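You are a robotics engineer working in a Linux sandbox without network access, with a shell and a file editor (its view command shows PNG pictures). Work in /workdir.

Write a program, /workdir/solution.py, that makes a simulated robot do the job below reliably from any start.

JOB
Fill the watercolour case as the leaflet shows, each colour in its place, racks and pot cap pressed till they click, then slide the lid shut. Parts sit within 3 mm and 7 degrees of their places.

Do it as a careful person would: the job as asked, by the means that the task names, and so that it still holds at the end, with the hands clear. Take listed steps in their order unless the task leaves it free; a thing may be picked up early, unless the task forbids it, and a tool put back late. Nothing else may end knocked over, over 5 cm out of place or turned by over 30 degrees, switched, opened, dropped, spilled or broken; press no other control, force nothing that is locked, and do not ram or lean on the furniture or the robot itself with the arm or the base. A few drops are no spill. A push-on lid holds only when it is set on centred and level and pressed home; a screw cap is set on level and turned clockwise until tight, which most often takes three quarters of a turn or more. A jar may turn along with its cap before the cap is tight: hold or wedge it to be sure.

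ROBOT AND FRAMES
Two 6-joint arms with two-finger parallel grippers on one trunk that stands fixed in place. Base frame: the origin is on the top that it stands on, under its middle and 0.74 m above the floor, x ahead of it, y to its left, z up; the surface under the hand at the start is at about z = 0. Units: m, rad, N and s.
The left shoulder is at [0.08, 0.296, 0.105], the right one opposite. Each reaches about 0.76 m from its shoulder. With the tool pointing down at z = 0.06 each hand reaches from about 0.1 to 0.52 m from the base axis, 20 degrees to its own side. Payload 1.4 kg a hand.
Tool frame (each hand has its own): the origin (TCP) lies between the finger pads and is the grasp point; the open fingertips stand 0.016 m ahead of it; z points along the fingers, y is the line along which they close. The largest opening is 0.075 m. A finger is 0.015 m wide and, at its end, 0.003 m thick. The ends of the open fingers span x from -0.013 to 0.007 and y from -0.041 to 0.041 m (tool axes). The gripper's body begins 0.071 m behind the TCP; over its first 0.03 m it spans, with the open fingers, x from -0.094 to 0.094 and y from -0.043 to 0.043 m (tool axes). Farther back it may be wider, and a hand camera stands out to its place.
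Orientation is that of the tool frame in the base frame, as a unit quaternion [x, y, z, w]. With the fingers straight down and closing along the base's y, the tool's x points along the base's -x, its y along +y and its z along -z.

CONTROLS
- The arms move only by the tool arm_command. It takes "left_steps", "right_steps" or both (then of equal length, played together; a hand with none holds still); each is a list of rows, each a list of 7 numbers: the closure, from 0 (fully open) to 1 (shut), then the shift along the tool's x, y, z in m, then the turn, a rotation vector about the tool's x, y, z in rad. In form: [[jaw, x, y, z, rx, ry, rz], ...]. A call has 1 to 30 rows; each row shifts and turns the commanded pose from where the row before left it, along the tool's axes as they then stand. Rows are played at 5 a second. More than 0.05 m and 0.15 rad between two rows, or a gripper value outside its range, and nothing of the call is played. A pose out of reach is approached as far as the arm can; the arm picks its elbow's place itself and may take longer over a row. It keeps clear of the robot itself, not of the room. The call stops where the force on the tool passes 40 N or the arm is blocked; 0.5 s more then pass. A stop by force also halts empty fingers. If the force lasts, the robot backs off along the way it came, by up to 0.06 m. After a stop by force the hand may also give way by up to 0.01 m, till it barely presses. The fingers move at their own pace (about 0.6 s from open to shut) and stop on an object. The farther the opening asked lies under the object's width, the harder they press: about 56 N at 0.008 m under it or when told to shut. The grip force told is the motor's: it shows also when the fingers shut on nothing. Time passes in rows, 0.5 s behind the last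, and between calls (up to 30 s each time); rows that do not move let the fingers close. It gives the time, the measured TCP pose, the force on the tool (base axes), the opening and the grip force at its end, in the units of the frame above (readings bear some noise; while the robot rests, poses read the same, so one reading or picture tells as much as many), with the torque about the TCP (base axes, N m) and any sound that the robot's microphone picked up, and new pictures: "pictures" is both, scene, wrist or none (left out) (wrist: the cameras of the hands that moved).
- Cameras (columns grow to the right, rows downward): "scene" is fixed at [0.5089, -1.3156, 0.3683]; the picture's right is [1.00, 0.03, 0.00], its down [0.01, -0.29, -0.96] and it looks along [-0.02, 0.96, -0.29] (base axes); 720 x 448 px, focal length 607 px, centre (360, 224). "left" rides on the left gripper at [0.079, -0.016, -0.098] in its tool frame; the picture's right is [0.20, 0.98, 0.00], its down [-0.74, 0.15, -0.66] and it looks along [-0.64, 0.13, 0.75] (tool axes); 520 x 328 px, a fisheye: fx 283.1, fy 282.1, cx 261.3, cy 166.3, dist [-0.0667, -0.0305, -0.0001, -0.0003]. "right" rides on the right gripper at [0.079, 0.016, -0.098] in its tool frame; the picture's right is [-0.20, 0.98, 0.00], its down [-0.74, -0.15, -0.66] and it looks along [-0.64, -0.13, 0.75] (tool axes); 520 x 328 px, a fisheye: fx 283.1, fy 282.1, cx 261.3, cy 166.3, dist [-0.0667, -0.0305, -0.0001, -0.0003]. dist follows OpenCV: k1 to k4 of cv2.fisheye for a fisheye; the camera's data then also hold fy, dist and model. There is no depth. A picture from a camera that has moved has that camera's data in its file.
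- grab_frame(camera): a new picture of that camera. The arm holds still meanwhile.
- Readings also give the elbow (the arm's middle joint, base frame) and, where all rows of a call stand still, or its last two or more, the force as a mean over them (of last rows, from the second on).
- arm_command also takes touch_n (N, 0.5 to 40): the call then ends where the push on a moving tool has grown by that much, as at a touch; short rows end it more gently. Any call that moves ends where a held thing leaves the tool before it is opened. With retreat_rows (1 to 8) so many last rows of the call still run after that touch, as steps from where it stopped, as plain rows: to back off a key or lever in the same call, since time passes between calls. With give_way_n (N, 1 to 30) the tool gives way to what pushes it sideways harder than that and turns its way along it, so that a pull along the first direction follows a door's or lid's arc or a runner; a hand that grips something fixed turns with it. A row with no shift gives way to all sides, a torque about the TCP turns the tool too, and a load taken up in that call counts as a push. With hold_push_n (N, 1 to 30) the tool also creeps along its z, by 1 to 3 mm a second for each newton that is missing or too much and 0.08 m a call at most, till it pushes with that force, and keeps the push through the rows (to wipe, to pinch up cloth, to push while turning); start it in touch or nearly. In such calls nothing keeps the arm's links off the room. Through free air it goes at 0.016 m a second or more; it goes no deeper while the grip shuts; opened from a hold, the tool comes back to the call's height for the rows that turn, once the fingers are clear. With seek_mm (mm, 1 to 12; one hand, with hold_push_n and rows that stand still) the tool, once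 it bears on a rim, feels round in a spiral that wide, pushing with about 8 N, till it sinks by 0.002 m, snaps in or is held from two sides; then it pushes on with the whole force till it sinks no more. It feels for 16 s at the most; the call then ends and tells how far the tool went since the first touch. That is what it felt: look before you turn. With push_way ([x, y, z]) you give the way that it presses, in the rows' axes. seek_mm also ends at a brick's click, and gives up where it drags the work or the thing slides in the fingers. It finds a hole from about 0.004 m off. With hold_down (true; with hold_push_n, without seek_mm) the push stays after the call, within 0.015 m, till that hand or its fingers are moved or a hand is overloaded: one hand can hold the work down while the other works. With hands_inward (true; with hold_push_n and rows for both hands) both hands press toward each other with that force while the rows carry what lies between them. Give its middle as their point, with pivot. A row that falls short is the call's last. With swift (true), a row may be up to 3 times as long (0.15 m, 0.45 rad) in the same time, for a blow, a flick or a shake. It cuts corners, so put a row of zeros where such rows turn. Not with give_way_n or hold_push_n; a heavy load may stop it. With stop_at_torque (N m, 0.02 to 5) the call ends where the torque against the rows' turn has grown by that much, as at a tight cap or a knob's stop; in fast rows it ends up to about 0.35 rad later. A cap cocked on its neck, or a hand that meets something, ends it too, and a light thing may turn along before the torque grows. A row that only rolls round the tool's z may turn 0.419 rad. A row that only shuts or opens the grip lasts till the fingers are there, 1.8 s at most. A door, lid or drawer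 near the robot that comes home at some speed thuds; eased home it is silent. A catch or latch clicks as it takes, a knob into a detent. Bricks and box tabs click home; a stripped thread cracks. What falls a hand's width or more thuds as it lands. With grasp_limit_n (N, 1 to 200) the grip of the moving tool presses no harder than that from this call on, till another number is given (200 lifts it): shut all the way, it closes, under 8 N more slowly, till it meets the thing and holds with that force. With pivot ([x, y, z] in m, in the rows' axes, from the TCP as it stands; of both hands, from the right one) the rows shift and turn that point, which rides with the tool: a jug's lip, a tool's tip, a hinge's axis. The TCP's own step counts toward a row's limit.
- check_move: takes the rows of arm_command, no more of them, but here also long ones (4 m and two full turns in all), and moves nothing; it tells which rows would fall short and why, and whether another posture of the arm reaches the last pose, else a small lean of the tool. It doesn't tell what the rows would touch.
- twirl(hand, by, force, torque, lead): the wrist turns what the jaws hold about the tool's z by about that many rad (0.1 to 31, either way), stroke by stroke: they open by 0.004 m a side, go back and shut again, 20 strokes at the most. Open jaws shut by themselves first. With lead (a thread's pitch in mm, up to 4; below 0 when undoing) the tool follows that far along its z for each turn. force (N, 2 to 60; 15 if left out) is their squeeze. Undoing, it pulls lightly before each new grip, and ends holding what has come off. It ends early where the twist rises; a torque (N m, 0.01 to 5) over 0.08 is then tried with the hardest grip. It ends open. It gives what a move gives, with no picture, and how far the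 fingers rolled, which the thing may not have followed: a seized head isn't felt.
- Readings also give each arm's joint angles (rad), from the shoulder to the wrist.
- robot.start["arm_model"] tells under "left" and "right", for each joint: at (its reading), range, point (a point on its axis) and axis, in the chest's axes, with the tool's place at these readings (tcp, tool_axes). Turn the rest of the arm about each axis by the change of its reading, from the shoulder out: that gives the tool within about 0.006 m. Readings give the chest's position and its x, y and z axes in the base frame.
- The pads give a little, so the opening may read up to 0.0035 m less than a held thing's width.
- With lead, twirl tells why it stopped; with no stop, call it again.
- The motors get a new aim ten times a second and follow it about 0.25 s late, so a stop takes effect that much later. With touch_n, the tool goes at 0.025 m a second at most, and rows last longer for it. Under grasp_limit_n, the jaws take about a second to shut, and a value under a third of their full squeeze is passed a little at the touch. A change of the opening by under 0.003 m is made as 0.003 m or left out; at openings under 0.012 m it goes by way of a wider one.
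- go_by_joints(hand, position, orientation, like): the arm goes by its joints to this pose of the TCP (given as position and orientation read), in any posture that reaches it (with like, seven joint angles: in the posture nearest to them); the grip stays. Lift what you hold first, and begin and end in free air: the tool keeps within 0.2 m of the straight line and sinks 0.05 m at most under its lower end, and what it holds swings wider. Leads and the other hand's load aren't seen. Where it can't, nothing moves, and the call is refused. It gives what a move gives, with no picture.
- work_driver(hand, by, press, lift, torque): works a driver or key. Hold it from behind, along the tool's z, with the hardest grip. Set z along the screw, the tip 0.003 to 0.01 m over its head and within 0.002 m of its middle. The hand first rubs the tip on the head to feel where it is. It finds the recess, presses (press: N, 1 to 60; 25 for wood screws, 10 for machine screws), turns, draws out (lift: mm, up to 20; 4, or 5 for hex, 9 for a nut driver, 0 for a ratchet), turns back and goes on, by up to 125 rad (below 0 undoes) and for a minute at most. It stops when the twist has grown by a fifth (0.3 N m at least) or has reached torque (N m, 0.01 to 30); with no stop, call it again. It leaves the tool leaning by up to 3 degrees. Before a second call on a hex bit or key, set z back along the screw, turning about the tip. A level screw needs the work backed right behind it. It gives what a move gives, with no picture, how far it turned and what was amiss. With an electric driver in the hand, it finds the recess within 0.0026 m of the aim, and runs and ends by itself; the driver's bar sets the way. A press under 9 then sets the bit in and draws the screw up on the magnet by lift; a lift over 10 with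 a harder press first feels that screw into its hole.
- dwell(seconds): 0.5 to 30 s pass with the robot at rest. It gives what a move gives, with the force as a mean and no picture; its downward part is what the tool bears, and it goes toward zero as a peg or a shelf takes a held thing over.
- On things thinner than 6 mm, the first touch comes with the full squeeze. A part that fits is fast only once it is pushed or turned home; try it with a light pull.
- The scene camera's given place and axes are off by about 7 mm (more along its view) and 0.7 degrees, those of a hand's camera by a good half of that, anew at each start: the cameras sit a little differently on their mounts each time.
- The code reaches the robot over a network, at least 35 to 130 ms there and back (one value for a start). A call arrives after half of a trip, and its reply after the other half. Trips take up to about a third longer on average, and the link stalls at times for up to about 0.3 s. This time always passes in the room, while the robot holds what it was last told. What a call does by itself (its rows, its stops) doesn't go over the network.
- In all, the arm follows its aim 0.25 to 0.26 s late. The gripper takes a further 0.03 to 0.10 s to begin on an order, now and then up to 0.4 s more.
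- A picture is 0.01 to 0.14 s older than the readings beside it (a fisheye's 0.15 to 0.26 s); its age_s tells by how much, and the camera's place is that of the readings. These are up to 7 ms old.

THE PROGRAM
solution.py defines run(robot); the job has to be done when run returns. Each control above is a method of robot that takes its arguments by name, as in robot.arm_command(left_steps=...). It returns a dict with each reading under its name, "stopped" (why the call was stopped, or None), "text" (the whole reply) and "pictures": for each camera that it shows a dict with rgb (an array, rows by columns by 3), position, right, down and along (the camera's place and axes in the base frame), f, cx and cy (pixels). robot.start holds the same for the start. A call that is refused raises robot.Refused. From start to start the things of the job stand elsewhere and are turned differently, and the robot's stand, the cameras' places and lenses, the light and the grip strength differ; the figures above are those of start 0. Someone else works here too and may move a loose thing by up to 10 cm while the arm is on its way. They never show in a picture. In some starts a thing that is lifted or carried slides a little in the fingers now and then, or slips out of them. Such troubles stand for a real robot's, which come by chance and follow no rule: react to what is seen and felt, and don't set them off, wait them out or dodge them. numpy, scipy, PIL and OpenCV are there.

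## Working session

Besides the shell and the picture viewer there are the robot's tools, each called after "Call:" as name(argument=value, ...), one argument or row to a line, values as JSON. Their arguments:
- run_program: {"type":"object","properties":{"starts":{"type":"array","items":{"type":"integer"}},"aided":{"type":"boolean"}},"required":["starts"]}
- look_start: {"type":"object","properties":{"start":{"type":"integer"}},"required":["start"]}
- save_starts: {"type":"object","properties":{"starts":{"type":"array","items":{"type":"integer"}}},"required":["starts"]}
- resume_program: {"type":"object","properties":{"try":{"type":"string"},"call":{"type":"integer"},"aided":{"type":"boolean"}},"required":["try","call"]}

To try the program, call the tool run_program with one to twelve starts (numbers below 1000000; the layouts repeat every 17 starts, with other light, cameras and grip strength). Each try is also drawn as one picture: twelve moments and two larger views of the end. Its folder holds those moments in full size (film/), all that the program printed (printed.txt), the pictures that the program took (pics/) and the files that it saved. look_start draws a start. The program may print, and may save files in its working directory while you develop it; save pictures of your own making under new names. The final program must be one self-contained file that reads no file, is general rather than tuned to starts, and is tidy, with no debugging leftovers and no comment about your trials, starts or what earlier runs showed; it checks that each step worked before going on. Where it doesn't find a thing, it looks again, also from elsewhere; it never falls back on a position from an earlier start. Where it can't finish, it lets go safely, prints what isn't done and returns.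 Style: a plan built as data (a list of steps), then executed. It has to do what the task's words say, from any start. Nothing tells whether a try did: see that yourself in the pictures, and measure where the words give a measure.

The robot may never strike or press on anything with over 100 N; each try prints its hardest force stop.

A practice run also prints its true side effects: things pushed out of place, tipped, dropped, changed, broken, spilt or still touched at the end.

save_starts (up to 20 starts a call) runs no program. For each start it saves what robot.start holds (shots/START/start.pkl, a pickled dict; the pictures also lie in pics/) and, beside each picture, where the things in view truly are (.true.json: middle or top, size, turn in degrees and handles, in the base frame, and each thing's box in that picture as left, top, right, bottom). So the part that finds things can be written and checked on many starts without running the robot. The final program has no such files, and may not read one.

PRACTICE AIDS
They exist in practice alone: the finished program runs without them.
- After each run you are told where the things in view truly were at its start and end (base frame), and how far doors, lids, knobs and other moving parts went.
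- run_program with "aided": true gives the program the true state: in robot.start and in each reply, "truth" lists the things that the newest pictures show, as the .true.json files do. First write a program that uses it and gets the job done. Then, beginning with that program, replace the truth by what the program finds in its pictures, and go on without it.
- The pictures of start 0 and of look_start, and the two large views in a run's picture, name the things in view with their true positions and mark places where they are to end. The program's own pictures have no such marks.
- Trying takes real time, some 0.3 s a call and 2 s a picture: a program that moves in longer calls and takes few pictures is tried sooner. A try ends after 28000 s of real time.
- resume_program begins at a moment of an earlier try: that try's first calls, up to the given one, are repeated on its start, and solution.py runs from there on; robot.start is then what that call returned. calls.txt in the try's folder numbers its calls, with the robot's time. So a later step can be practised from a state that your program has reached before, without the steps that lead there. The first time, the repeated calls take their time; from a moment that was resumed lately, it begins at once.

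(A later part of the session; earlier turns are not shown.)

View /workdir/pics/a.png

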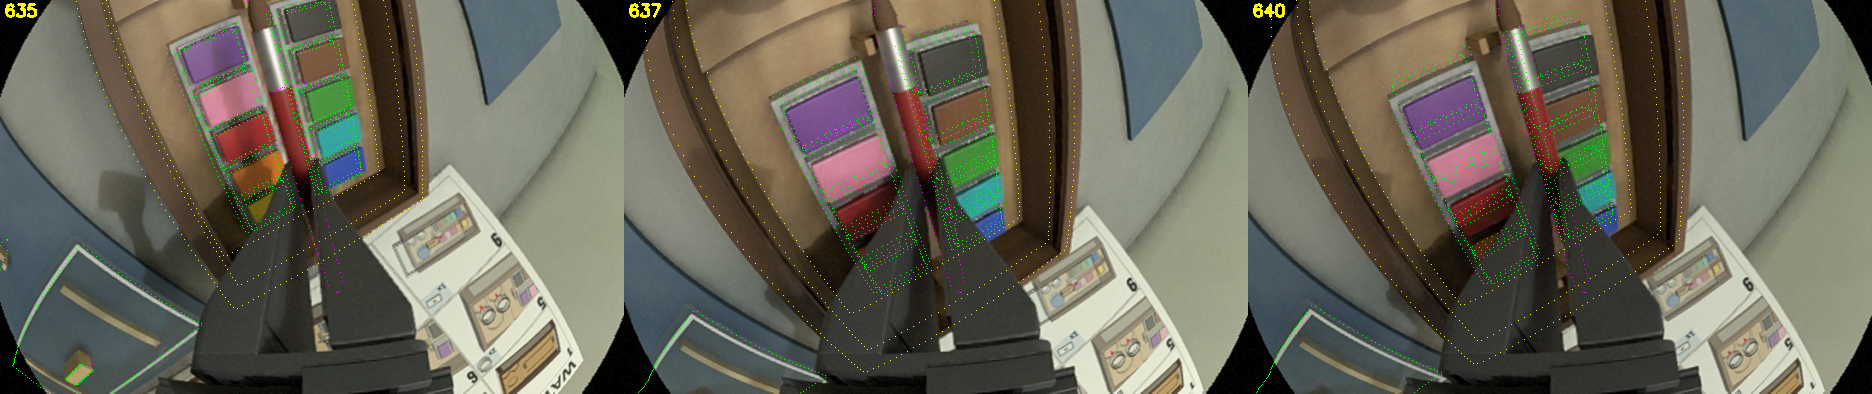

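```bash
cd /workdir && python3 - <<'E'
from ed import *
sub('src/j_grasps.py','''    grasps += [replace(holder.grasp, shut=inv(holder.hold), cost=np.inf, fitting=np.inf)] if holder else []
''','''    if holder:      # its fingertips may meet the ground a little before the part does
        grasps.append(replace(holder.grasp, shut=inv(holder.hold) @ shift(z=-0.003), cost=np.inf, fitting=np.inf))
''')
sub('src/l_worker.py','''            seat = self.spot_case(self.room.look(arm)) @ step.T
            arm.glide(*tools((6, 12)''','''            with suppress(Trouble):
                seat = self.spot_case(self.room.look(arm)) @ step.T
            arm.glide(*tools((6, 12)''')
E
W=190 ./ev.sh 071_start215 60 700 | cut -c1-190 | head -60
```

```text
85 STEP warm rack s1 154s
85 == warm rack left True cost 0.1 r 0.46 tilt 7>8 w 37 c 0.0
90 spot rack [0.36, 0.38] [7.8 3.7 -0.1 | -0.7 1.6 -0.2] tilt 2
90 TROUBLE warm rack the rack is not where it was t0 160s
112 search 7 views; found [(rack, (0.82)), (rack, (0.74)), (green, (0.71)), (black, (0.59)), (blue, (0.58)), (pink, (0.54))] 18
130   again [(lid, (0.92)), (brush, (0.75)), (cap, (0.92)), (well, (0.84)), (well, (0.8)), (pot, (0.78)), (teal, (0.75)), (orange, (0.73)), (brown, (0.72)), (purple, (0.68)), (red, (0.66)), 
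130 STEP warm rack
130 == warm rack left True cost 1.7 r 0.47 tilt 7>8 w 37 c 0.0
133 spot rack [0.62] [3.7 1.7 10.8 | -0.1 0.5 0.4] tilt 1
135 spot rack [0.31] [-0.4 -0.6 -0.7 | -0.4 0.4 -0.7] tilt 1
144 gap 0.0 36.8 [-0.8 -0.4 -0.6]
144 TROUBLE warm rack the rack was not gripped t1 229s
280 search 39 views; found [(lid, (0.93)), (rack, (0.83)), (rack, (0.78)), (brush, (0.76)), (cap, (0.92)), (pot, (0.83)), (well, (0.82)), (well, (0.79)), (green, (0.76)), (red, (0.72)), (pin
322   again [(lid, (0.93)), (rack, (0.83)), (rack, (0.81)), (brush, (0.76)), (cap, (0.92)), (pot, (0.83)), (well, (0.82)), (well, (0.79)), (teal, (0.8)), (red, (0.78)), (green, (0.76)), (pin
322 STEP warm rack
322 == warm rack left False cost 0.8 r 0.47 tilt 30>30 w 37 c 0.0
325 spot rack [0.80] [-2.1 -0.3 -0.4 | 0.0 0.1 0.1] tilt 1
328 spot rack [0.64] [0.4 1.1 -2.1 | -0.2 0.0 0.1] tilt 1
329 gap 35.9 54.4 [-3.7 -1.4  1.4]
333 held [0.56, 0.56, 0.57] 196 [-0.2 0.3 0.2 | 0.2 1.7 0.2] gap 35.9
339 spot rack [0.65] [1.1 -7.1 5.2 | -0.3 0.2 0.1] tilt 0
339 == warm rack left True cost 0.0 r 0.30 tilt 0>0 w 37 c 0.0
342 spot rack [0.89] [-1.7 4.9 1.5 | 0.7 -0.0 0.1] tilt 0
345 spot rack [0.83] [-0.2 0.6 -1.1 | 0.5 0.2 -0.2] tilt 1
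347 gap 36.1 54.2 [ 1.   0.1 -0.2]
351 held [0.70, 0.69, 0.70] 204 [-1.5 0.1 0.5 | -0.3 -0.6 -0.4] gap 36.1
358 held [0.71, 0.70, 0.71] 203 [-0.2 0.0 0.3 | 0.3 0.4 0.2] gap 36.1
358 OFF [-0.7 -2.4 1.1 | 0.1 -0.3 0.0] [-3.8  1.3  0.3]
360 held [0.73, 0.72, 0.73] 204 [-0.1 0.0 0.1 | -0.0 0.1 -0.1] gap 36.1
367 held [0.71, 0.71, 0.71] 203 [-0.0 -0.0 0.0 | 0.1 -0.1 0.1] gap 36.1
367 OFF [-2.5 -2.5 1.0 | 0.6 0.2 0.2] [1.4 1.6 3.9]
369 held [0.71, 0.71, 0.71] 203 [0.0 0.0 0.0 | -0.1 0.2 -0.1] gap 36.1
376 held [0.69, 0.69, 0.70] 203 [-0.1 0.0 -0.0 | -0.1 -0.2 0.1] gap 36.1
376 OFF [-0.3 -0.2 0.5 | -0.1 0.4 0.1] [-3.4 -0.1 -1.2]
383 SITS rack [0.79, 0.86] [ 0.3  0.3 -0.5]
383 STEP click the warm rack s2 559s
388 press 6 [-2.4 -0.5 0.6 | -0.1 0.2 -0.1] [ 1.1 -1.2  9. ]
389 press 12 [-2.4 -0.5 -0.9 | -0.1 0.1 -0.1] [ 0.4 -0.3 13. ]
390 press 17 [-2.3 -0.5 -2.5 | -0.1 0.1 -0.1] [-0.4  0.4 18. ] snap
392 PRESSED
392 STEP cool rack s3 566s
392 == cool rack left False cost 0.3 r 0.54 tilt 23>23 w 37 c 0.0
395 spot rack [0.71] [1.8 -14.6 12.1 | 0.6 -1.2 0.0] tilt 2
397 spot rack [0.31] [-3.0 0.2 2.0 | 0.7 -0.5 -1.2] tilt 3
399 gap 1.6 54.0 [ 0.5 -2.2  0.3]
399 TROUBLE cool rack the rack was not gripped t2 577s
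421 search 7 views; found [(pink, (0.74)), (pan, (0.38))] 17
426 TROUBLE cool rack the left arm was held up: stopped in row 3 (left hand): the held thing left the tool; the commanded pose is now the measured one t3 611s
554 search 36 views; found [(lid, (0.91)), (rack, (0.4)), (brush, (0.7)), (cap, (0.91)), (well, (0.88)), (pot, (0.81)), (well, (0.77)), (blue, (0.75)), (green, (0.74)), (teal, (0.73)), (red,
590   again [(lid, (0.91)), (brush, (0.71)), (cap, (0.91)), (well, (0.88)), (pot, (0.81)), (well, (0.77)), (teal, (0.77)), (blue, (0.75)), (green, (0.74)), (red, (0.72)), (brown, (0.68)), (b
590 STEP cool rack
```

View /workdir/runs/071_start215/film.png

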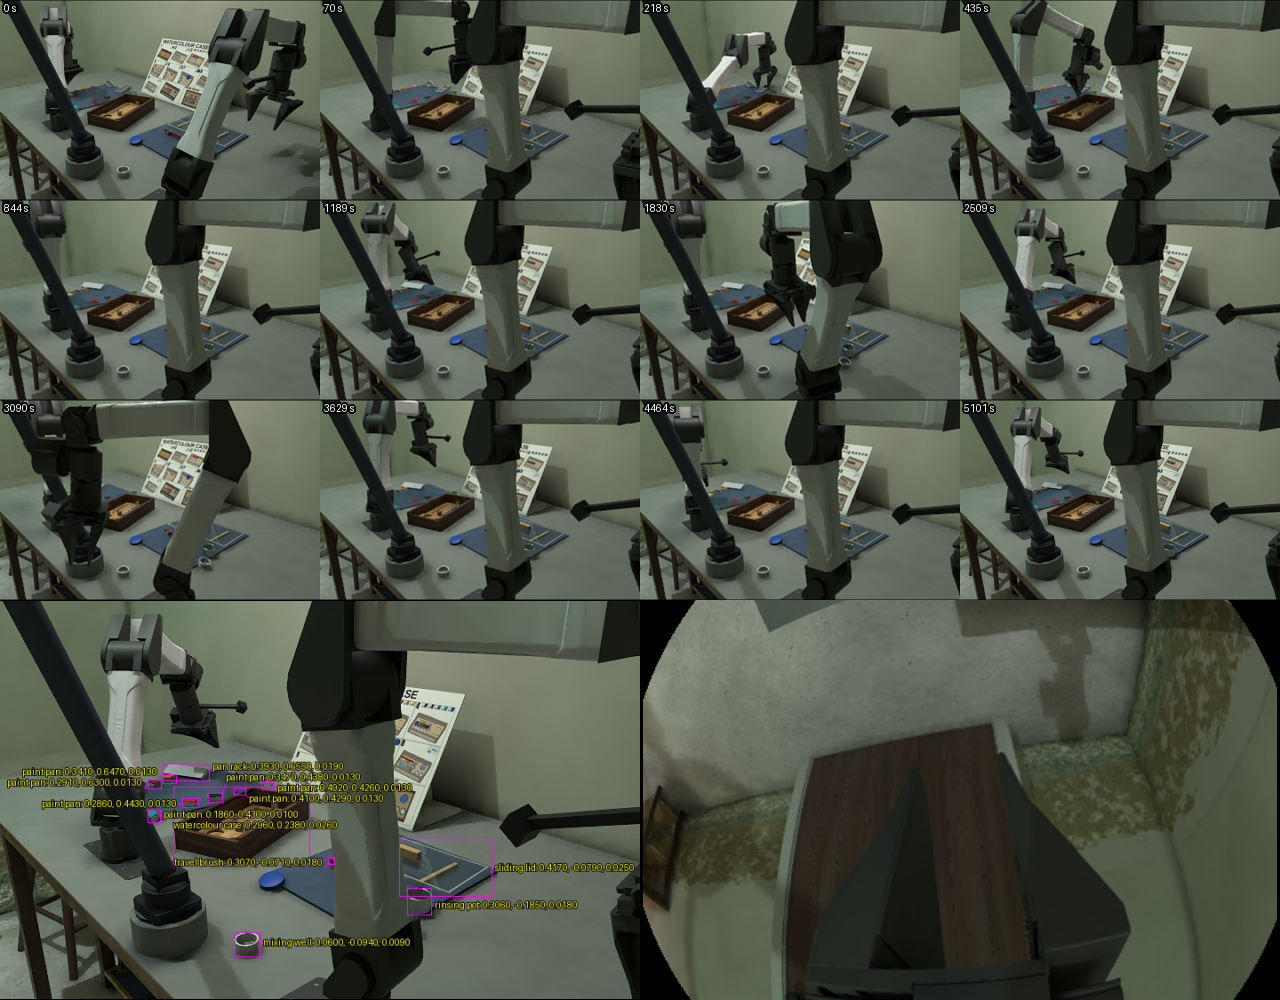

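```bash
cd /workdir && awk '($1>=0 && $1<=146) || ($1>=392 && $1<=427)' runs/071_start215/notes.txt | cut -c1-150 | grep -v "^[0-9]* EXC" | tail -42; python3 vw.py 071_start215 90 133 135 325 395 397 -s 1.2 -c 3 >/dev/null
```

```text
0 STEP look over the bench s0 0s
83 find_box board 0.61
83 find_box case 0.96
83 find_box board 0.93
85 STEP warm rack s1 154s
85 == warm rack left True cost 0.1 r 0.46 tilt 7>8 w 37 c 0.0
90 spot rack None ['0.36', '0.38'] [7.8 3.7 -0.1 | -0.7 1.6 -0.2] tilt 2
90 TROUBLE warm rack the rack is not where it was t0 160s
112 search 7 views; found [('rack', np.float64(0.82)), ('rack', np.float64(0.74)), ('green', np.float64(0.71)), ('black', np.float64(0.59)), ('blue', 
130   again [('lid', np.float64(0.92)), ('brush', np.float64(0.75)), ('cap', np.float64(0.92)), ('well', np.float64(0.84)), ('well', np.float64(0.8)),
130 STEP warm rack None
130 == warm rack left True cost 1.7 r 0.47 tilt 7>8 w 37 c 0.0
133 spot rack None ['0.62'] [3.7 1.7 10.8 | -0.1 0.5 0.4] tilt 1
135 spot rack None ['0.31'] [-0.4 -0.6 -0.7 | -0.4 0.4 -0.7] tilt 1
135 miss [ 1.5  0.6 -2.2]
137 settle [5.8 1.2 4.5] [-1000.0 13000.0 13000.0 | 114.6 -171.9 -57.3] [-1400.0 1300.0 100.0 | 34.4 -57.3 34.4]
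138 settle [-0.  -0.5 -1.6] [-1000.0 -6000.0 -11000.0 | -515.7 -171.9 -57.3] [-1300.0 -600.0 -500.0 | -51.6 -40.1 28.6]
139 settle [ 1.4 -0.5  4. ] [-1000.0 2000.0 3000.0 | -229.2 229.2 -57.3] [-1600.0 600.0 -100.0 | -17.2 57.3 28.6]
139 miss [ 1.4 -0.5  4. ]
141 settle [5.9 0.8 0.4] [-1000.0 -5000.0 -1000.0 | 229.2 -114.6 -57.3] [-700.0 -800.0 -700.0 | 34.4 -51.6 17.2]
142 settle [ 0.8  0.5 -4.4] [-0.0 12000.0 -28000.0 | -57.3 -114.6 -57.3] [-800.0 1300.0 -1300.0 | 45.8 -51.6 17.2]
143 settle [ 0.6 -0.3 -0.5] [-0.0 14000.0 -9000.0 | -57.3 -57.3 -57.3] [-900.0 1500.0 -1600.0 | 57.3 -45.8 11.5]
144 gap 0.0 36.8 [-0.8 -0.4 -0.6]
144 TROUBLE warm rack the rack was not gripped t1 229s
392 PRESSED None
392 STEP cool rack s3 566s
392 == cool rack left False cost 0.3 r 0.54 tilt 23>23 w 37 c 0.0
395 spot rack None ['0.71'] [1.8 -14.6 12.1 | 0.6 -1.2 0.0] tilt 2
397 spot rack None ['0.31'] [-3.0 0.2 2.0 | 0.7 -0.5 -1.2] tilt 3
397 miss [-0.6  2.1  2.5]
399 gap 1.6 54.0 [ 0.5 -2.2  0.3]
399 TROUBLE cool rack the rack was not gripped t2 577s
421 search 7 views; found [('pink', np.float64(0.74)), ('pan', np.float64(0.38))] 17
426   >> stopped in row 3 (left hand): the held thing left the tool; the commanded pose is now the measured one
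426 TROUBLE cool rack the left arm was held up: stopped in row 3 (left hand): the held thing left the tool; the commanded pose is now the measured one
```

View /workdir/pics/a.png

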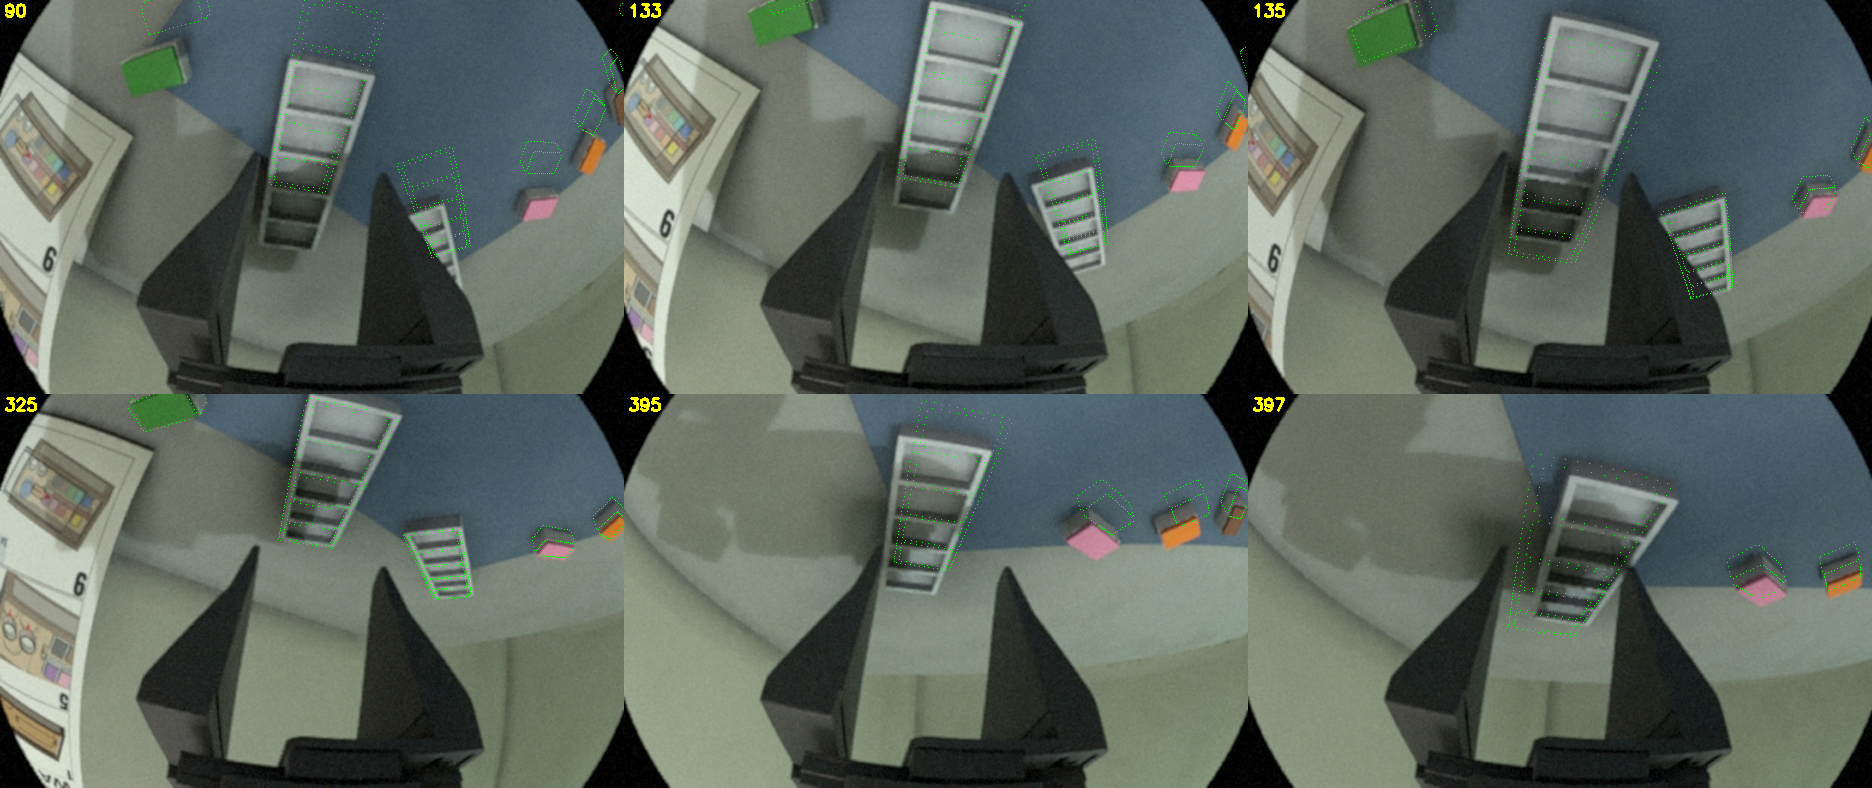

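```bash
cd /workdir && cat src/d_arm.py src/e_calibration.py src/h_survey.py
```

```text
# ---------------------------------------------------------------- one arm

FULL_GAP = 0.075
PAD = np.array([0.00075, 0, 0.0125])    # the point of the pads that takes a part, in the tool frame
PLAY = 0.001 * np.array([3.5, 1, 0.5, 2.5, 3.5, 2])      # a link trails its motor by this much
STIFFNESS = np.array([80, 80, 80, 10, 10, 10])           # of the motors, in N m per rad
OFFSETS, SAG, MOUNT = slice(0, 6), slice(6, 9), slice(9, 15)
ERROR_DOUBT = np.array([0.03] + [0.05] * 5 + [0.03] * 3 + [0.004] * 3 + [0.012] * 3)


def levers(q):
    """How far out the hand hangs from the shoulder, the elbow and the wrist, in the joints' places."""
    slope = q[..., 1] + q[..., 2] - np.pi / 2
    wrist = -0.13 * np.sin(slope + q[..., 3] - np.pi / 2)
    elbow = wrist + FOREARM[0] * np.cos(slope) + FOREARM[1] * np.sin(slope)
    return np.stack([elbow + UPPER_ARM * np.sin(q[..., 1]), elbow, wrist], -1)


class Arm:
    """An arm with what is known of its errors. Joint angles are the links' true ones unless named motor or aim."""

    def __init__(self, robot, name):
        self.robot, self.name, self.side = robot, name, 1 if name == "left" else -1
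        points = robot.start["arm_model"][name]["point"]
        self.root = np.round(robot.start["chest position"], 2) * (1, 1, 0) + (*points[0][:2], robot.start["chest position"][2])
        self.errors = np.zeros(len(ERROR_DOUBT))
        self.motor, self.way = None, np.zeros(6)
        self.clicks = 0                 # of parts that it heard click home, less those that it heard pop out
        self.read(robot.start)
        self.nominal_mount = inv(forward(self.root, self.motor)) @ View(robot.start["pictures"][name]).T
        self.aim, self.synced = self.motor.copy(), False
        self.rub, self.stops = np.ones(6), np.full(6, 2)    # each joint's friction over the usual, and from how many stops
        self.opening = self.gap
        self.held = self.hold = None    # the part in the fingers, and its pose in the tool frame
        self.grasp = None               # how it was taken
        self.gain = np.ones(3)          # the camera's white balance
        self.probe = View(robot.start["pictures"][name])    # to try out what a picture would show
        self.probe.T = self.mount
        self.probe.blocked |= self.probe.cover([np.vstack(finger_hulls(gap)[:4]) for gap in (0, FULL_GAP)] + finger_hulls(0)[4:], 4)
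        self.probe.blocked[:12] = self.probe.blocked[-12:] = True

    def read(self, reply):
        j, s = reply[self.name + "_joint angles"], self.side
        motor = np.array([-s * j[0], j[1], j[3], j[4], s * (j[5] - np.pi / 2), s * j[6]])
        position = forward(self.root, motor)[:3, 3]
        J = jacobian(self.root, motor, position)[:3]
        motor += J.T @ np.linalg.solve(J @ J.T + 0.02 * np.eye(3), reply[self.name + "_position"] - position)
        if self.motor is not None:
            self.way = np.clip(self.way + (motor - self.motor) / np.maximum(PLAY, 0.002), -1, 1)
        self.motor, self.reply = motor, reply
        self.gap = reply[self.name + "_finger_gap"]
        self.listen(reply)

    def listen(self, reply):
        heard = reply.get("heard") or ""
        self.clicks += heard.count("snap") - heard.count("pop")
        return reply

    def bend(self, q):
        """True minus motor angles, without the play."""
        bend = np.zeros(np.shape(q)) + self.errors[OFFSETS]
        bend[..., 1:4] += self.errors[SAG] * levers(q)
        return bend

    def joints(self, motor, way):
        return motor + self.bend(motor) - PLAY * way

    @property
    def q(self):
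        return self.joints(self.motor, self.way)

    @property
    def tool(self):
        return forward(self.root, self.q)

    @property
    def mount(self):
        return nudge(self.nominal_mount, self.errors[MOUNT])

    @property
    def load(self):
        """Balls round what is held, in the tool frame."""
        return None if self.held is None else placed(self.hold, self.held.kind.balls)

    @property
    def empty(self):
        """Whether the fingers have shut farther than what they took would let them."""
        return self.gap < max(self.grasp.width - 0.005, 0.001)

    def friction(self, q):
        """How far a moving motor trails its aim."""
        shoulder, _, wrist = np.abs(levers(q))
        return 0.001 * self.rub * (7, np.clip(66 * shoulder - 2, 8, 30), 18, 13 + 35 * wrist, 13, 14)

    def strain(self, q, point, force):
        """How far the motors must be aimed past their angles for a point of the tool to exert a force."""
        return jacobian(self.root, q, apply(forward(self.root, q), point))[:3].T @ force / STIFFNESS

    def give(self, way):
        """How far the pads give way to a newton along a way."""
        return self.strain(self.q, PAD, way) ** 2 @ STIFFNESS

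    def droop(self, q):
        """How far the weight of the arm and of what it holds takes the motors past their aim."""
        load = 0 if self.held is None else self.strain(q, self.hold[:3, 3], self.held.kind.weight * UP)
        return np.r_[0, levers(q) * (0.014, 0.005, 0.02), 0, 0] - load

    def lag(self):
        """How far the motors trail their aim, in units of their friction."""
        return (self.aim + self.droop(self.q) - self.motor) / self.friction(self.q)

    def slack(self, q):
        """How far the motors stay from their limits at these angles; -1 where there are none."""
        motor = q - self.bend(q)
        return np.nan_to_num(np.minimum(motor - JOINT_LOW, JOINT_HIGH - motor).min(-1), nan=-1)

    def self_gap(self, q, gap):
        """How clear of the robot itself the hand is for the controller, which goes by the motors' angles."""
        upper, _, tool = arm_balls(self.root, q - self.bend(q))
        hand = placed(tool, hand_balls(self.side, gap))
        foot = (box_distance(hand[..., :3] - self.root * (1, 1, 0), -FOOT, FOOT) - hand[..., 3]).min(-1)
        return np.min([foot, ball_gap(hand, upper[..., 2:, :]), ball_gap(hand, MAST_BALLS[:10])], 0)

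    def balls(self):
        upper, fore, tool = arm_balls(self.root, self.q)
        return np.vstack([upper, fore, placed(tool, hand_balls(self.side, self.gap))])

    def outline(self, q):
        """Fewer and larger balls round the arm at some angles."""
        upper, fore, tool = arm_balls(self.root, q)
        return np.vstack([upper, fore, placed(tool, HAND_OUTLINE)])

    def reach(self, tools):
        """The angles for poses of the tool, which are leant outward about the pads where the elbow or the wrist needs it."""
        pads = apply(tools, PAD)
        axes = np.cross(unit((pads - self.root) * (1, 1, 0)), UP)
        q = inverse(self.root, pose(pads) @ rot(np.multiply.outer(np.arange(0, 0.25, 0.005), axes)) @ pose(-pads) @ tools)
        motor = q - self.bend(q)
        able = (motor[..., 2] > JOINT_LOW[2] + 0.13) * (1 + (motor[..., 3] < JOINT_HIGH[3] - 0.05))
        if not able.any(0).all():
            raise Trouble(f"the {self.name} arm can't reach")
        return np.take_along_axis(q, able.argmax(0)[None, ..., None], 0)[0]

    def sync(self):
        """Tell the controller the motors' aim anew, since steps add up with small errors; failing that, where they stand."""
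        stand, s = self.motor, self.side
        if stand[2] < JOINT_LOW[2]:
            stand = self.reach(self.tool[None])[0] - self.bend(stand)
        for aim in np.clip([self.aim] * self.synced + [stand], JOINT_LOW + 0.01, JOINT_HIGH - 0.01):
            T = forward(self.root, aim)
            with suppress(self.robot.Refused):
                self.read(self.robot.go_by_joints(
                    hand=self.name, position=T[:3, 3].tolist(), orientation=Rotation.from_matrix(T[:3, :3]).as_quat().tolist(),
                    like=np.r_[-s * aim[0], aim[1], 0, aim[2], aim[3], s * aim[4] + np.pi / 2, s * aim[5]].tolist()))
                self.aim, self.synced = aim, True
                return
        self.aim, self.synced = self.motor.copy(), False

    def play(self, aims, pace=0.04, still=0, **options):
        """Lead the motors' aim through a list of angles, by at most pace metres a row."""
        path = [self.aim]
        for aim in np.clip(np.reshape(aims, (-1, 6)), JOINT_LOW, JOINT_HIGH):
            poses = forward(self.root, np.linspace(path[-1], aim, 9))
            steps = between(poses[:-1], poses[1:])
            count = 8 * max(norm(steps[:, :3]).max() / pace, norm(steps[:, 3:]).max() / min(0.135, 5 * pace))
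            path += list(np.linspace(path[-1], aim, int(count) + 2)[1:])
        path += path[-1:] * still
        for first in range(1, len(path), 30):
            aims = np.array([self.aim] + path[first:first + 30])
            poses = forward(self.root, aims)
            steps = inv(poses[:-1]) @ poses[1:]
            rows = np.c_[np.full(len(steps), np.clip(1 - self.opening / FULL_GAP, 0, 1)), steps[:, :3, 3], rotvec(steps)]
            reply = self.robot.arm_command(**{self.name + "_steps": rows.tolist()}, **options)
            self.read(reply)
            self.aim, short = aims[-1], "out of reach" in reply["text"]
            touched = reply["stopped"] or "leant on" in reply["text"] and "it leant on something"
            if (touched or np.abs(self.aim - self.motor).max() > 0.35
                    or short and norm(between(poses[-1], forward(self.root, self.motor))[:3]) > 0.03):
                self.aim, self.synced = self.motor.copy(), False
                raise Trouble(f"the {self.name} arm was held up: {touched}") if touched else Shortfall(f"the {self.name} arm fell short")
            if short:
                self.sync()

    def follow(self, path, pace=0.04, still=1, forces=(0 * UP,), point=PAD, **options):
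        """Lead the links through a list of angles, aiming ahead by the friction, the play and the forces to bear on with."""
        aims, last, play, run = [], self.q, self.way, np.zeros(6)
        lead = np.clip(self.lag(), -0.7, 0.7)
        shares = np.linspace(0, len(forces) - 1, len(path) + 1)[1:]
        for q, force in zip(path, np.transpose([np.interp(shares, range(len(forces)), f) for f in np.transpose(forces)])):
            step = np.where(np.abs(q - last) > 0.002, q - last, 0)
            last, run = last + step, np.where(run * step < 0, 0, run) + step
            lead, play = (np.where(step, np.sign(step), old) for old in (lead, play))
            aims.append(q - self.bend(q - self.bend(q)) + PLAY * play + self.friction(q) * lead - self.droop(q)
                        + self.strain(q, point, force))
        self.play(aims, pace, still, **options)
        if still and not np.any(forces) and self.tool[2, 3] > 0.07:
            self.stops = self.stops + (np.abs(run) > 0.035)
            self.rub = self.rub * (1 + (np.abs(run) > 0.035) * np.clip(lead * self.lag() - 1, -0.7, 0.7) / self.stops)

    def glide(self, *targets, pace=0.012, **options):
        """Lead the tool along straight lines through poses."""
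        poses = [self.tool]
        for T in targets:
            start, step = poses[-1], between(poses[-1], T)
            shares = np.linspace(0, 1, 2 + int(max(norm(step[:3]), 0.15 * norm(step[3:])) / max(0.9 * pace, 0.005)))
            poses += [nudge(start, share * step) for share in shares[1:]]
        self.follow(self.reach(np.array(poses[1:])), pace, **options)

    def miss(self, T):
        """Where the pads are, from where they would be at a pose and in its axes."""
        return apply(inv(T) @ self.tool, PAD) - PAD

    def settle(self, T, allowed):
        """Make up, joint by joint, for what the friction has left of the way to a pose; False if the pads stay too far off."""
        for _ in range(3):
            if np.all(np.abs(self.miss(T)) < allowed) or np.abs(self.lag()).max() > 3.5:
                break
            step = self.reach(T[None])[0] - self.q
            way = np.sign(step) * (np.abs(step) > 0.0015)
            stuck = np.maximum(0.7 - way * self.lag(), 0) * self.friction(self.q) + (1 - way * self.way) * PLAY
            self.play([self.aim + step + way * stuck], 0.012, still=2)
            note("settle", self.miss(T) / MM, np.round(step * 1000), np.round(self.lag(), 1))
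        return np.all(np.abs(self.miss(T)) < allowed)

    def push(self, force, point=PAD, **options):
        """Aim the motors so that a point of the tool bears on what it touches with a force."""
        strain = self.strain(self.q, point, force)
        self.play([self.motor - self.droop(self.q) + strain + np.clip(strain, -self.friction(self.q), self.friction(self.q))], **options)

    def grip(self, opening, **options):
        self.opening = opening
        self.play([], still=2, **options)

    def look(self, bodies):
        """A picture, in which the balls bodies stand in the way."""
        view = View(self.listen(self.robot.grab_frame(camera=self.name))["pictures"][self.name])
        view.arm, view.motor, view.way, view.gap, view.bodies = self, self.motor, self.way, self.gap, bodies
        self.locate(view)
        self.mask(view)
        return view

    def locate(self, view):
        view.tool = forward(self.root, self.joints(view.motor, view.way))
        view.T = view.tool @ self.mount

    def mask(self, view):
        view.balance(self.gain)
        fingers = view.cover([apply(view.tool, hull) for hull in finger_hulls(view.gap)], 3)
        view.blocked = view.off_lens | fingers | view.cover_balls(view.bodies)


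# ---------------------------------------------------------------- calibration

JOINT_NOISE = 0.001 * np.array([2, 2, 2, 3, 3, 3])
FIT_NOISE = np.diag([0.0003] * 3 + [0.0015] * 3) ** 2


def both_parts(turn):
    """A turn applied to the shift and to the rotation of a nudge."""
    return np.kron(np.eye(2), turn[:3, :3])


class Calibration:
    """Least squares for the arms' errors and the places of landmarks, which stand level, from fits in many pictures."""

    def __init__(self, arms):
        self.arms, self.landmarks, self.guesses, self.sightings = arms, [], [], {}
        self.doubt = np.tile(ERROR_DOUBT, len(arms))
        self.covariance = np.diag(self.doubt ** 2)

    def add(self, landmark, doubt):
        self.landmarks.append(landmark)
        self.guesses.append(landmark.T)
        self.doubt = np.r_[self.doubt, doubt]
        self.covariance = block_diag(self.covariance, np.diag(np.square(doubt)))
        return landmark

    def model(self, view, landmark):
        """Where a landmark (None: the tool) should be, how the unknowns nudge it in the picture, and the noise."""
        T = view.tool if landmark is None else landmark.T
        J, noise = np.zeros((6, len(self.doubt))), FIT_NOISE
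        own = J[:, len(ERROR_DOUBT) * self.arms.index(view.arm):]
        camera = pose(view.eye, view.tool[:3, :3])
        own[:, MOUNT] = -np.c_[np.vstack([camera[:3, :3], np.zeros((3, 3))]), twists([camera] * 3, range(3), T[:3, 3])]
        if landmark is not None:
            joints = jacobian(view.arm.root, view.motor, T[:3, 3])
            own[:, OFFSETS], own[:, SAG] = -joints, -joints[:, 1:4] * levers(view.motor)
            first = len(ERROR_DOUBT) * len(self.arms) + 3 * self.landmarks.index(landmark)
            J[:, first:first + 3] = np.eye(6)[:, [0, 1, 5]]
            noise = noise + (joints * JOINT_NOISE ** 2) @ joints.T
        return T, J, noise

    def sight(self, view, landmark, coarse=False):
        """Fit a landmark (None: the fingers) in a picture, as far from its place as the doubt allows."""
        T, J, noise = self.model(view, landmark)
        spread = J @ self.covariance @ J.T + noise
        pixels = view.focal[0] * np.sqrt(np.trace(spread[:3, :3])) / norm(T[:3, 3] - view.eye)
        reaches = [r for r in (40, 24, 14, 8) if r < 3 * pixels] + [5, 3, 2]
        if landmark is None:
            found = fit(view, lambda eye, up: finger_wire(view.gap, eye), T, 4 * spread, reaches, blocked=view.off_lens)
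        elif coarse:
            found = fit(view, landmark.kind.outline, T, 4 * spread, reaches[:-1])
        else:
            found = fit(view, landmark.kind.wire, T, 4 * spread, reaches)
        self.sightings.pop((view, landmark), None)
        if found.count >= 25 and found.score > 0.4:
            turn = both_parts(view.T)
            self.sightings[view, landmark] = inv(view.T) @ found.T, turn.T @ found.info @ turn * (0.01 if coarse else 0.1)
        return found

    def solve(self, rounds=4):
        for _ in range(rounds):
            moved = [between(guess, landmark.T)[[0, 1, 5]] for guess, landmark in zip(self.guesses, self.landmarks)]
            H = np.diag(self.doubt ** -2)
            g = -H @ np.concatenate([arm.errors for arm in self.arms] + moved)
            self.misfits = {}
            for (view, landmark), (seen, info) in self.sightings.items():
                view.arm.locate(view)
                T, J, noise = self.model(view, landmark)
                turn = both_parts(view.T)
                info = turn @ info @ turn.T
                weight, miss = np.linalg.solve(np.eye(6) + info @ noise, info), between(T, view.T @ seen)
                doubt = J @ self.covariance @ J.T
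                misfit = self.misfits[view, landmark] = miss @ np.linalg.solve(np.eye(6) + weight @ doubt, weight) @ miss
                weight /= 1 + (misfit / 20) ** 2
                H, g = H + J.T @ weight @ J, g + J.T @ weight @ miss
            self.covariance = np.linalg.inv(H)
            steps = np.split(self.covariance @ g, np.cumsum([len(ERROR_DOUBT)] * len(self.arms) + [3] * len(self.landmarks)))
            for arm, step in zip(self.arms, steps):
                arm.errors = arm.errors + step
            for landmark, step in zip(self.landmarks, steps[len(self.arms):]):
                landmark.T = nudge(landmark.T, np.r_[step[:2], 0, 0, 0, step[2]])


# ---------------------------------------------------------------- looking over the bench

VIEWPOINTS = np.array([posture(*place) + (yaw * DEG, 0, 0, 0, 0, roll * DEG)
                       for place in ((0.16, 0.16, 5), (0.28, 0.17, 8), (0.40, 0.17, 12), (0.48, 0.17, 27), (0.55, 0.15, 38))
                       for yaw in range(-140, 141, 10) for roll in (0, 80, -80)])


def scan(room, arm, points, least, gaps=None):
    """Take pictures until one more would show fewer than least points that need it."""
    choices = VIEWPOINTS + room.random.uniform(-1, 1, VIEWPOINTS.shape) * (0.08, 0, 0, 0, 0.12, 0.15)
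    choices = choices[room.clearance(arm, choices, FULL_GAP, arm.load) > HEADROOM]
    shown, probe = [], arm.probe
    for q in choices:
        probe.T = forward(arm.root, q) @ arm.mount
        rays, seen = probe.eye - points, probe.sees(probe.project(points), probe.blocked | probe.cover_balls(room.bodies(arm, q)))
        if room.case is not None:
            seen &= ~room.behind_walls(points, probe.eye)
        shown.append(seen * ramp(norm(rays), 0.46, 0.38) * ramp(unit(rays)[:, 2], 0.55, 0.68))
    need, shown, chosen, views = np.ones(len(points)), np.array(shown), [], []
    while np.minimum(shown, need).sum(1).max() >= least:
        best = np.minimum(shown, need).sum(1).argmax()
        chosen.append(best)
        need, shown[best] = np.maximum(need - 0.75 * shown[best], 0), 0
    while chosen:
        chosen.sort(key=lambda k: np.abs((choices[k] - arm.q) * (2, 1, 1, 1, 1, 0.7)).max())
        arm.opening = gaps[len(views) % len(gaps)] if gaps else arm.opening
        with suppress(Shortfall):
            room.travel(arm, choices[chosen.pop(0)], still=2)
            views.append(room.look(arm))
    return views


def bench_points(room, whole=False):
    """Points all over the part of the table where things are laid out, or over the whole of it."""
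    x, y = combinations(np.arange(-0.57, 0.16, 0.03), np.arange(-0.69, 0.7, 0.03))
    usual = (x > -0.55) & (x < 0.05) & (np.abs(y) < 0.52)
    points = apply(room.bench, np.c_[x, y, 0.01 + 0 * x])[((x < -0.01) | (np.abs(y) > 0.22)) & (usual | whole)]
    reach = np.min([norm(points[:, :2] - arm.root[:2]) for arm in room.arms], 0)
    return points[(reach > 0.06) & (reach < 0.8) & (norm(points[:, :2]) > 0.07)]


def showing(views, point, least=0.0):
    """The views that show a point, the best first."""
    return sorted((view for view in views if worth(view, point) > least), key=lambda view: -worth(view, point))


def calibrate(room, views):
    """Work out the arms' errors and where the boards, the case and the leaflet stand."""
    calibration = Calibration(room.arms)
    room.boards = [Part(BOARD_KIND, room.bench @ place) for place in BOARD_PLACES]

    def refine(landmarks, *passes):
        for coarse in passes:
            for view in views:
                view.arm.locate(view)
                for landmark in landmarks:
                    calibration.sight(view, landmark, coarse)
            calibration.solve(5)
        for view in views:
            view.arm.locate(view)
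            view.arm.mask(view)

    for arm in room.arms:
        own = [view for view in views if view.arm is arm]
        if own:
            arm.gain = grey_gain(np.vstack([view.rgb for view in own]), np.vstack([~view.blocked for view in own]))
        for view in own[:6]:
            arm.locate(view)
            calibration.sight(view, None)
            calibration.solve(1)
    refine([])
    near, far = sorted(room.boards, key=lambda board: -sum(worth(view, board.middle) for view in views))
    case = Part(CASE_KIND, room.bench @ shift(-0.25))
    for thing, reach, turn in ((near, 0.1, 5), (case, 0.25, 90), (far, 0.12, 5)):
        thing.T = find_box(views, room.bench, thing.kind, thing.T, reach, turn)
        if thing.T is None:
            raise Trouble(f"the {thing.kind.name} was not found")
        calibration.add(thing, (0.04, 0.04, 0.1) if thing is near else (0.02, 0.02, 0.1))
        refine(calibration.landmarks, True, True)
    room.case = case
    case.T = calibration.guesses[1] = open_end(case.T, views)
    refine(calibration.landmarks, False, False)
    T = find_leaflet(views, room.bench)
    if T is not None:
        room.leaflet, room.leaflet_doubt = T, (0.005, 0.005)
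        room.bench, room.wall = T @ shift(y=(inv(T) @ room.bench)[1, 3]), WALL


def open_end(T, views):
    """Of a pose of the case and the same turned end for end, the one that fits the pictures."""
    def agreement(T):
        fits = [fit(view, case_wire, T, (0.003,) * 3 + (0.01,) * 3) for view in showing(views, T[:3, 3])[:5]]
        return sum(found.score * found.count for found in fits)
    return max(T, T @ rot_z(np.pi), key=agreement)


def relocate(room, thing, views):
    """The pose of the case or of a board that may have been moved."""
    kind = thing.kind
    T = find_box(views, room.bench, kind, thing.T, *(0.2, 90) if kind is CASE_KIND else (0.1, 25))
    if T is None:
        raise Trouble(f"the {kind.name} was not found")
    for wire, doubt, reaches in ((kind.outline, 0.01, (24, 14, 8, 5)), (kind.wire, 0.003, (6, 4, 2.5))):
        for view in showing(views, T[:3, 3])[:4][::-1]:
            found = fit(view, wire, T, (doubt, doubt, 0.002, 0.01, 0.01, 6 * doubt), reaches)
            note("relocate %.2f n %d" % (found.score, found.count), between(T, found.T))
            if found.score > 0.4:
                T = level(found.T)
        if kind is CASE_KIND and wire is kind.outline:
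            T = open_end(T, views)
    return T
```

```bash
cd /workdir && cat > t144.py <<'E'
from dl import *
for r in sys.argv[1:]:
    w=loadck(r,'s1')
    for a in w.hands: print(r,a.name,'off',np.round(a.errors[:6]/DEG,1),'sag',np.round(a.errors[6:9],3),'mount',mm(a.errors[9:]))
    print('   boards',*[np.round([*b.T[:2,3]/MM,yaw_of(b.T)/DEG],1) for b in w.room.boards],'case',np.round([*w.room.case.T[:2,3]/MM,yaw_of(w.room.case.T)/DEG],1))
E
python3 t144.py 071_start215 071_start212 071_start213 071_start217 071_start218; cat vw.py | head -50; grep -n "def find_box" -A32 src/c_scene.py
```

```text
071_start215 left off [ 1.2 -0.2  0.8  5.8 -0.3  2.1] sag [0.013 0.    0.039] mount [4.9 -3.4 0.3 | -0.2 -0.1 0.4]
071_start215 right off [0.6 1.  0.2 4.6 0.9 0.4] sag [-0.017  0.003  0.001] mount [-2.2 -0.6 8.6 | -0.2 -0.0 0.1]
   boards [320.  551.2  -0. ] [332.3 -67.    0.8] case [ 270.9  241.2 -158.5]
071_start212 left off [-1.5 -0.2 -1.   0.5  1.  -0.5] sag [0.029 0.016 0.   ] mount [-1.1 1.7 3.9 | 0.2 -0.3 -0.0]
071_start212 right off [-0.6  1.2 -0.7  3.4 -0.7  4.1] sag [-0.023 -0.001  0.   ] mount [-0.2 3.8 5.5 | 0.2 -0.0 0.3]
   boards [356.  495.9   0.5] [346.4 -76.2  -1.2] case [339.1 197.5 164. ]
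071_start213 left off [ 2.5 -0.2  0.3  4.   1.2  2.9] sag [0.019 0.011 0.001] mount [0.7 -0.8 1.4 | -0.0 -0.3 0.4]
071_start213 right off [ 3.9  0.2 -1.2 -1.5 -3.  -1.4] sag [ 0.009 -0.002 -0.002] mount [2.0 1.5 1.0 | 0.1 -0.4 -0.3]
   boards [324.7 544.4   2.3] [353.1 -56.6   2.8] case [337.  260.4  33.7]
071_start217 left off [-0.3  0.7 -0.9 -0.6  0.3  3.1] sag [-0.007  0.014  0.017] mount [-0.4 1.0 0.3 | -0.1 -0.7 0.6]
071_start217 right off [ 1.1  0.3 -0.4 -0.5 -3.   2.5] sag [-0.014  0.001 -0.001] mount [-1.0 -0.7 0.4 | 0.1 -0.3 0.2]
   boards [358.4 427.3  -0.5] [ 356.4 -173.5   -0.1] case [ 208.9   97.  -155.5]
071_start218 right off [ 0.1  0.5 -1.   1.5  0.8 -2.1] sag [ 0.004 -0.002  0.002] mount [5.4 2.9 -1.6 | -0.1 -0.2 -0.5]
   boards [351.5  34.   -0. ] [ 355.9 -578.7    0.6] case [ 270.6 -242.2  -16. ]
# vw.py RUN [-s scale] [-c cols] [-z half] [-n] calls... : logged views with overlays -> pics/a.png
from dbg import *
KN={k.name:k for k in KINDS}
def rundir(r): return r if '/' in str(r) else sorted(glob.glob('/workdir/runs/%s*'%r))[0]
def views_of(r):
    L=pickle.load(open(rundir(r)+'/log.pkl','rb'));out={}
    for e in L['views']:
        v=View(dict(rgb=e['rgb'] if e['rgb'].ndim==3 else cv2.imdecode(e['rgb'],1),f=e['focal'][0],fy=e['focal'][1],cx=e['centre'][0],cy=e['centre'][1],dist=e['dist'],position=e['T'][:3,3],right=e['T'][:3,0],down=e['T'][:3,1],along=e['T'][:3,2]))
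        v.balance(e['gain']);v.blocked=np.unpackbits(e['blocked'])[:v.blocked.size].reshape(v.blocked.shape)>0;v.tool,v.gap,v.e=e['tool'],e['gap'],e;out[e['call']]=v
    return out,L['log']
def crop(im,v,p,half,sc):
    u,r=(v.project(p)*sc).astype(int);h=int(half*sc);u=np.clip(u,h,im.shape[1]-h);r=np.clip(r,min(h,im.shape[0]//2),im.shape[0]-min(h,im.shape[0]//2))
    return im[max(r-h,0):r+h,u-h:u+h]
if __name__=='__main__':
    import argparse
    ap=argparse.ArgumentParser();ap.add_argument('run');ap.add_argument('calls',nargs='*',type=int);ap.add_argument('-s',type=float,default=1);ap.add_argument('-c',type=int,default=2);ap.add_argument('-z',type=int,default=0);ap.add_argument('-n',action='store_true')
    a=ap.parse_intermixed_args();V,_=views_of(a.run);ims=[]
    for c in a.calls or V:
        v=V[c];im=canvas(v,a.s,.8)
        if not a.n:
            for k,T,col in v.e['parts']:
                if k!=v.e['held'] or norm(T[:3,3]-(v.tool@v.e['hold'])[:3,3])>.2: overlay(im,v,KN[k].wire,T,a.s)
            if v.e['held']: overlay(im,v,KN[v.e['held']].wire,v.tool@v.e['hold'],a.s,(255,0,255))
            overlay(im,v,case_wire,v.e['case'],a.s,(0,255,255))
        if a.z: im=crop(im,v,apply(v.tool,(0,0,.016)),a.z,a.s).copy()
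        cv2.putText(im,str(c),(4,16),0,.55,(0,255,255),2);ims.append(im)
    sheet(ims,a.c)
119:def find_box(views, bench, kind, T, reach, turn):
120-    """About where the case or a board stands, by its colour, up to reach and turn degrees from T; None if nowhere."""
121-    step = 0.005
122-    marked = colour_map(views, lambda tone: ramp(kind.warmth * warmth(tone), 0.12, 0.32), bench, kind.half[2], step)
123-    points, weights = quad_marks(rectangle(*kind.half[:2] / MM, 0))
124-
125-    def match(poses):
126-        return sample(marked, (apply(inv(bench) @ poses, points)[..., :2] - MAP_CORNER) / step) @ weights
127-
128-    T, _ = best_place(match, T, around(reach, 0.015), around(reach, 0.015), around(turn, 7.5))
129-    T, score = best_place(match, T, around(0.015, 0.003), around(0.015, 0.003), around(6, 1.5))
130-    note("find_box", kind.name, "%.2f" % score)
131-    return T if score > 0.25 else None
132-
133-
134-def red_streaks(views, bench):
135-    """The level poses of long, thin, red patches."""
136-    def red(tone):
137-        return ramp(np.log(tone[..., 0] / tone[..., 1:].max(-1)), 0.12, 0.25) * ramp(tone[..., 1] / tone[..., 2], 1.12, 1.06)
138-
139-    step = 0.002
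140-    marked = cv2.morphologyEx(np.uint8(colour_map(views, red, bench, 0.016, step) > 0.4), cv2.MORPH_CLOSE, np.ones((3, 3)))
141-    for patch in cv2.findContours(marked, cv2.RETR_EXTERNAL, cv2.CHAIN_APPROX_SIMPLE)[0]:
142-        middle, sides, degrees = cv2.minAreaRect(patch)
143-        if step * max(sides) > 0.08 > 2 * step * min(sides):
144-            yield bench @ flat(*MAP_CORNER + step * np.array(middle), (degrees + 90 * (sides[0] < sides[1])) * DEG)
```

```bash
cd /workdir && cat dev.py | head -80; grep -l "calibrate(" t*.py | tr '\n' ' '
```

```text
# ================================================================ development harness
import pickle, io, glob as _glob, traceback, time as _time
np.set_printoptions(precision=1, suppress=True, linewidth=200)
QUIET = False
class Spy:
    def __init__(s, robot, count=0):
        s.robot, s.count, s.log, s.start, s.Refused, s.views = robot, count, [], robot.start, robot.Refused, []
    def __getattr__(s, name):
        def call(**k):
            s.count += 1
            r = getattr(s.robot, name)(**k)
            s.log.append((s.count, name, {a: b for a, b in k.items() if 'steps' not in a}, {a: b for a, b in r.items() if a != 'pictures'}))
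            extra = [l for l in r['text'].split('\n') if not l.startswith(('left_', 'right_', 'chest', 'clock')) and 'joints allow' not in l]
            if name != 'grab_frame' and extra: note('  >>', ' | '.join(extra)[:300])
            return r
        return call
SPY = None
LINES = []
def note(*items):
    def show(x):
        if isinstance(x, np.ndarray) and x.shape == (6,): return '[%.1f %.1f %.1f | %.1f %.1f %.1f]' % (*(x[:3] / MM), *(x[3:] / DEG))
        return str(x)
    line = ' '.join([str(SPY.count if SPY else '')] + [show(x) for x in items])
    LINES.append(line)
    if not QUIET: print(line)
def _shared():
    out = {n: v for n, v in globals().items() if isinstance(v, (type, Kind, type(note))) and getattr(v, '__module__', None) == note.__module__}
    out['SPY'] = SPY
    return out
def dump(obj, path):
    names = {id(v): n for n, v in _shared().items() if v is not None}
    class P(pickle.Pickler):
        def persistent_id(s, o): return names.get(id(o))
    with open(path, 'wb') as f: P(f).dump(obj)
def undump(path):
    class U(pickle.Unpickler):
        def persistent_load(s, n): return globals()[n]
    with open(path, 'rb') as f: return U(f).load()
def checkpoint(w, name):
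    dump((SPY.count, w), f'ck_{name}.pkl'); flush(); return name + ' %ds' % (_time.time() - T0)
T0 = _time.time()
def flush():
    open('notes.txt', 'w').write('\n'.join(LINES) + '\n')
_look = Room.look
def _spied_look(room, arm):
    v = _look(room, arm)
    if SPY is not None and room.case is not None:
        SPY.views.append(dict(call=SPY.count, rgb=cv2.imencode('.jpg', v.rgb, [1, 97, cv2.IMWRITE_JPEG_SAMPLING_FACTOR, cv2.IMWRITE_JPEG_SAMPLING_FACTOR_444])[1], T=v.T, tool=v.tool, gap=v.gap, arm=arm.name, blocked=np.packbits(v.blocked), gain=v.gain, focal=v.focal, centre=v.centre, dist=v.dist,
                              case=room.case.T, parts=[(p.kind.name, p.T, p.colour) for p in room.parts], hold=arm.hold, held=arm.held and arm.held.kind.name))
    return v
Room.look = _spied_look
Arm.force = property(lambda arm: np.array(arm.reply[arm.name + '_contact_force']))
_follow = Arm.follow
LAGS = []
def _spied_follow(arm, path, pace=0.04, still=1, forces=(0 * UP,), **k):
    q0 = arm.q
    _follow(arm, path, pace, still, forces, **k)
    if len(path): LAGS.append(dict(call=SPY.count, arm=arm.name, q0=q0, path=np.array(path), pace=pace, still=still, force=np.array(forces[-1]), aim=arm.aim, motor=arm.motor, q=arm.q, droop=arm.droop(arm.q), z=arm.tool[2, 3], friction=arm.friction(arm.q), rub=arm.rub))
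Arm.follow = _spied_follow
_final_run = run
def run(robot):
    global SPY
    SPY = Spy(robot)
    try:
        if RESUME:
            SPY.count, w = undump(_glob.glob('/workdir/runs/%s*/ck_%s.pkl' % RESUME)[0])
            if w.room and not hasattr(w.room, 'carried'): w.room.carried = [Part(k, np.eye(4)) for k in (PAN_KIND, CAP_KIND, WELL_KIND, POT_KIND)]
        else:
            w = Worker(SPY)
        experiment(w)
    except Exception:
        print(" | ".join(l.strip() for l in traceback.format_exc(limit=-4).split("\n")[1:] if "~" not in l and "^" not in l)[-600:])
    finally:
        pickle.dump(dict(log=SPY.log, views=SPY.views, lags=LAGS), open('log.pkl', 'wb')); open('notes.txt', 'w').write('\n'.join(LINES) + '\n')
def pick(w, name, colour=None, k=0):
    return [p for p in w.room.parts if p.kind.name == name and (colour is None or p.colour == colour)][k]
def truth(name, near=None):
    """the true place of a thing in the case's frame (mm), from the latest reply that lists both"""
t10.py t64.py t65.py t66.py 
```

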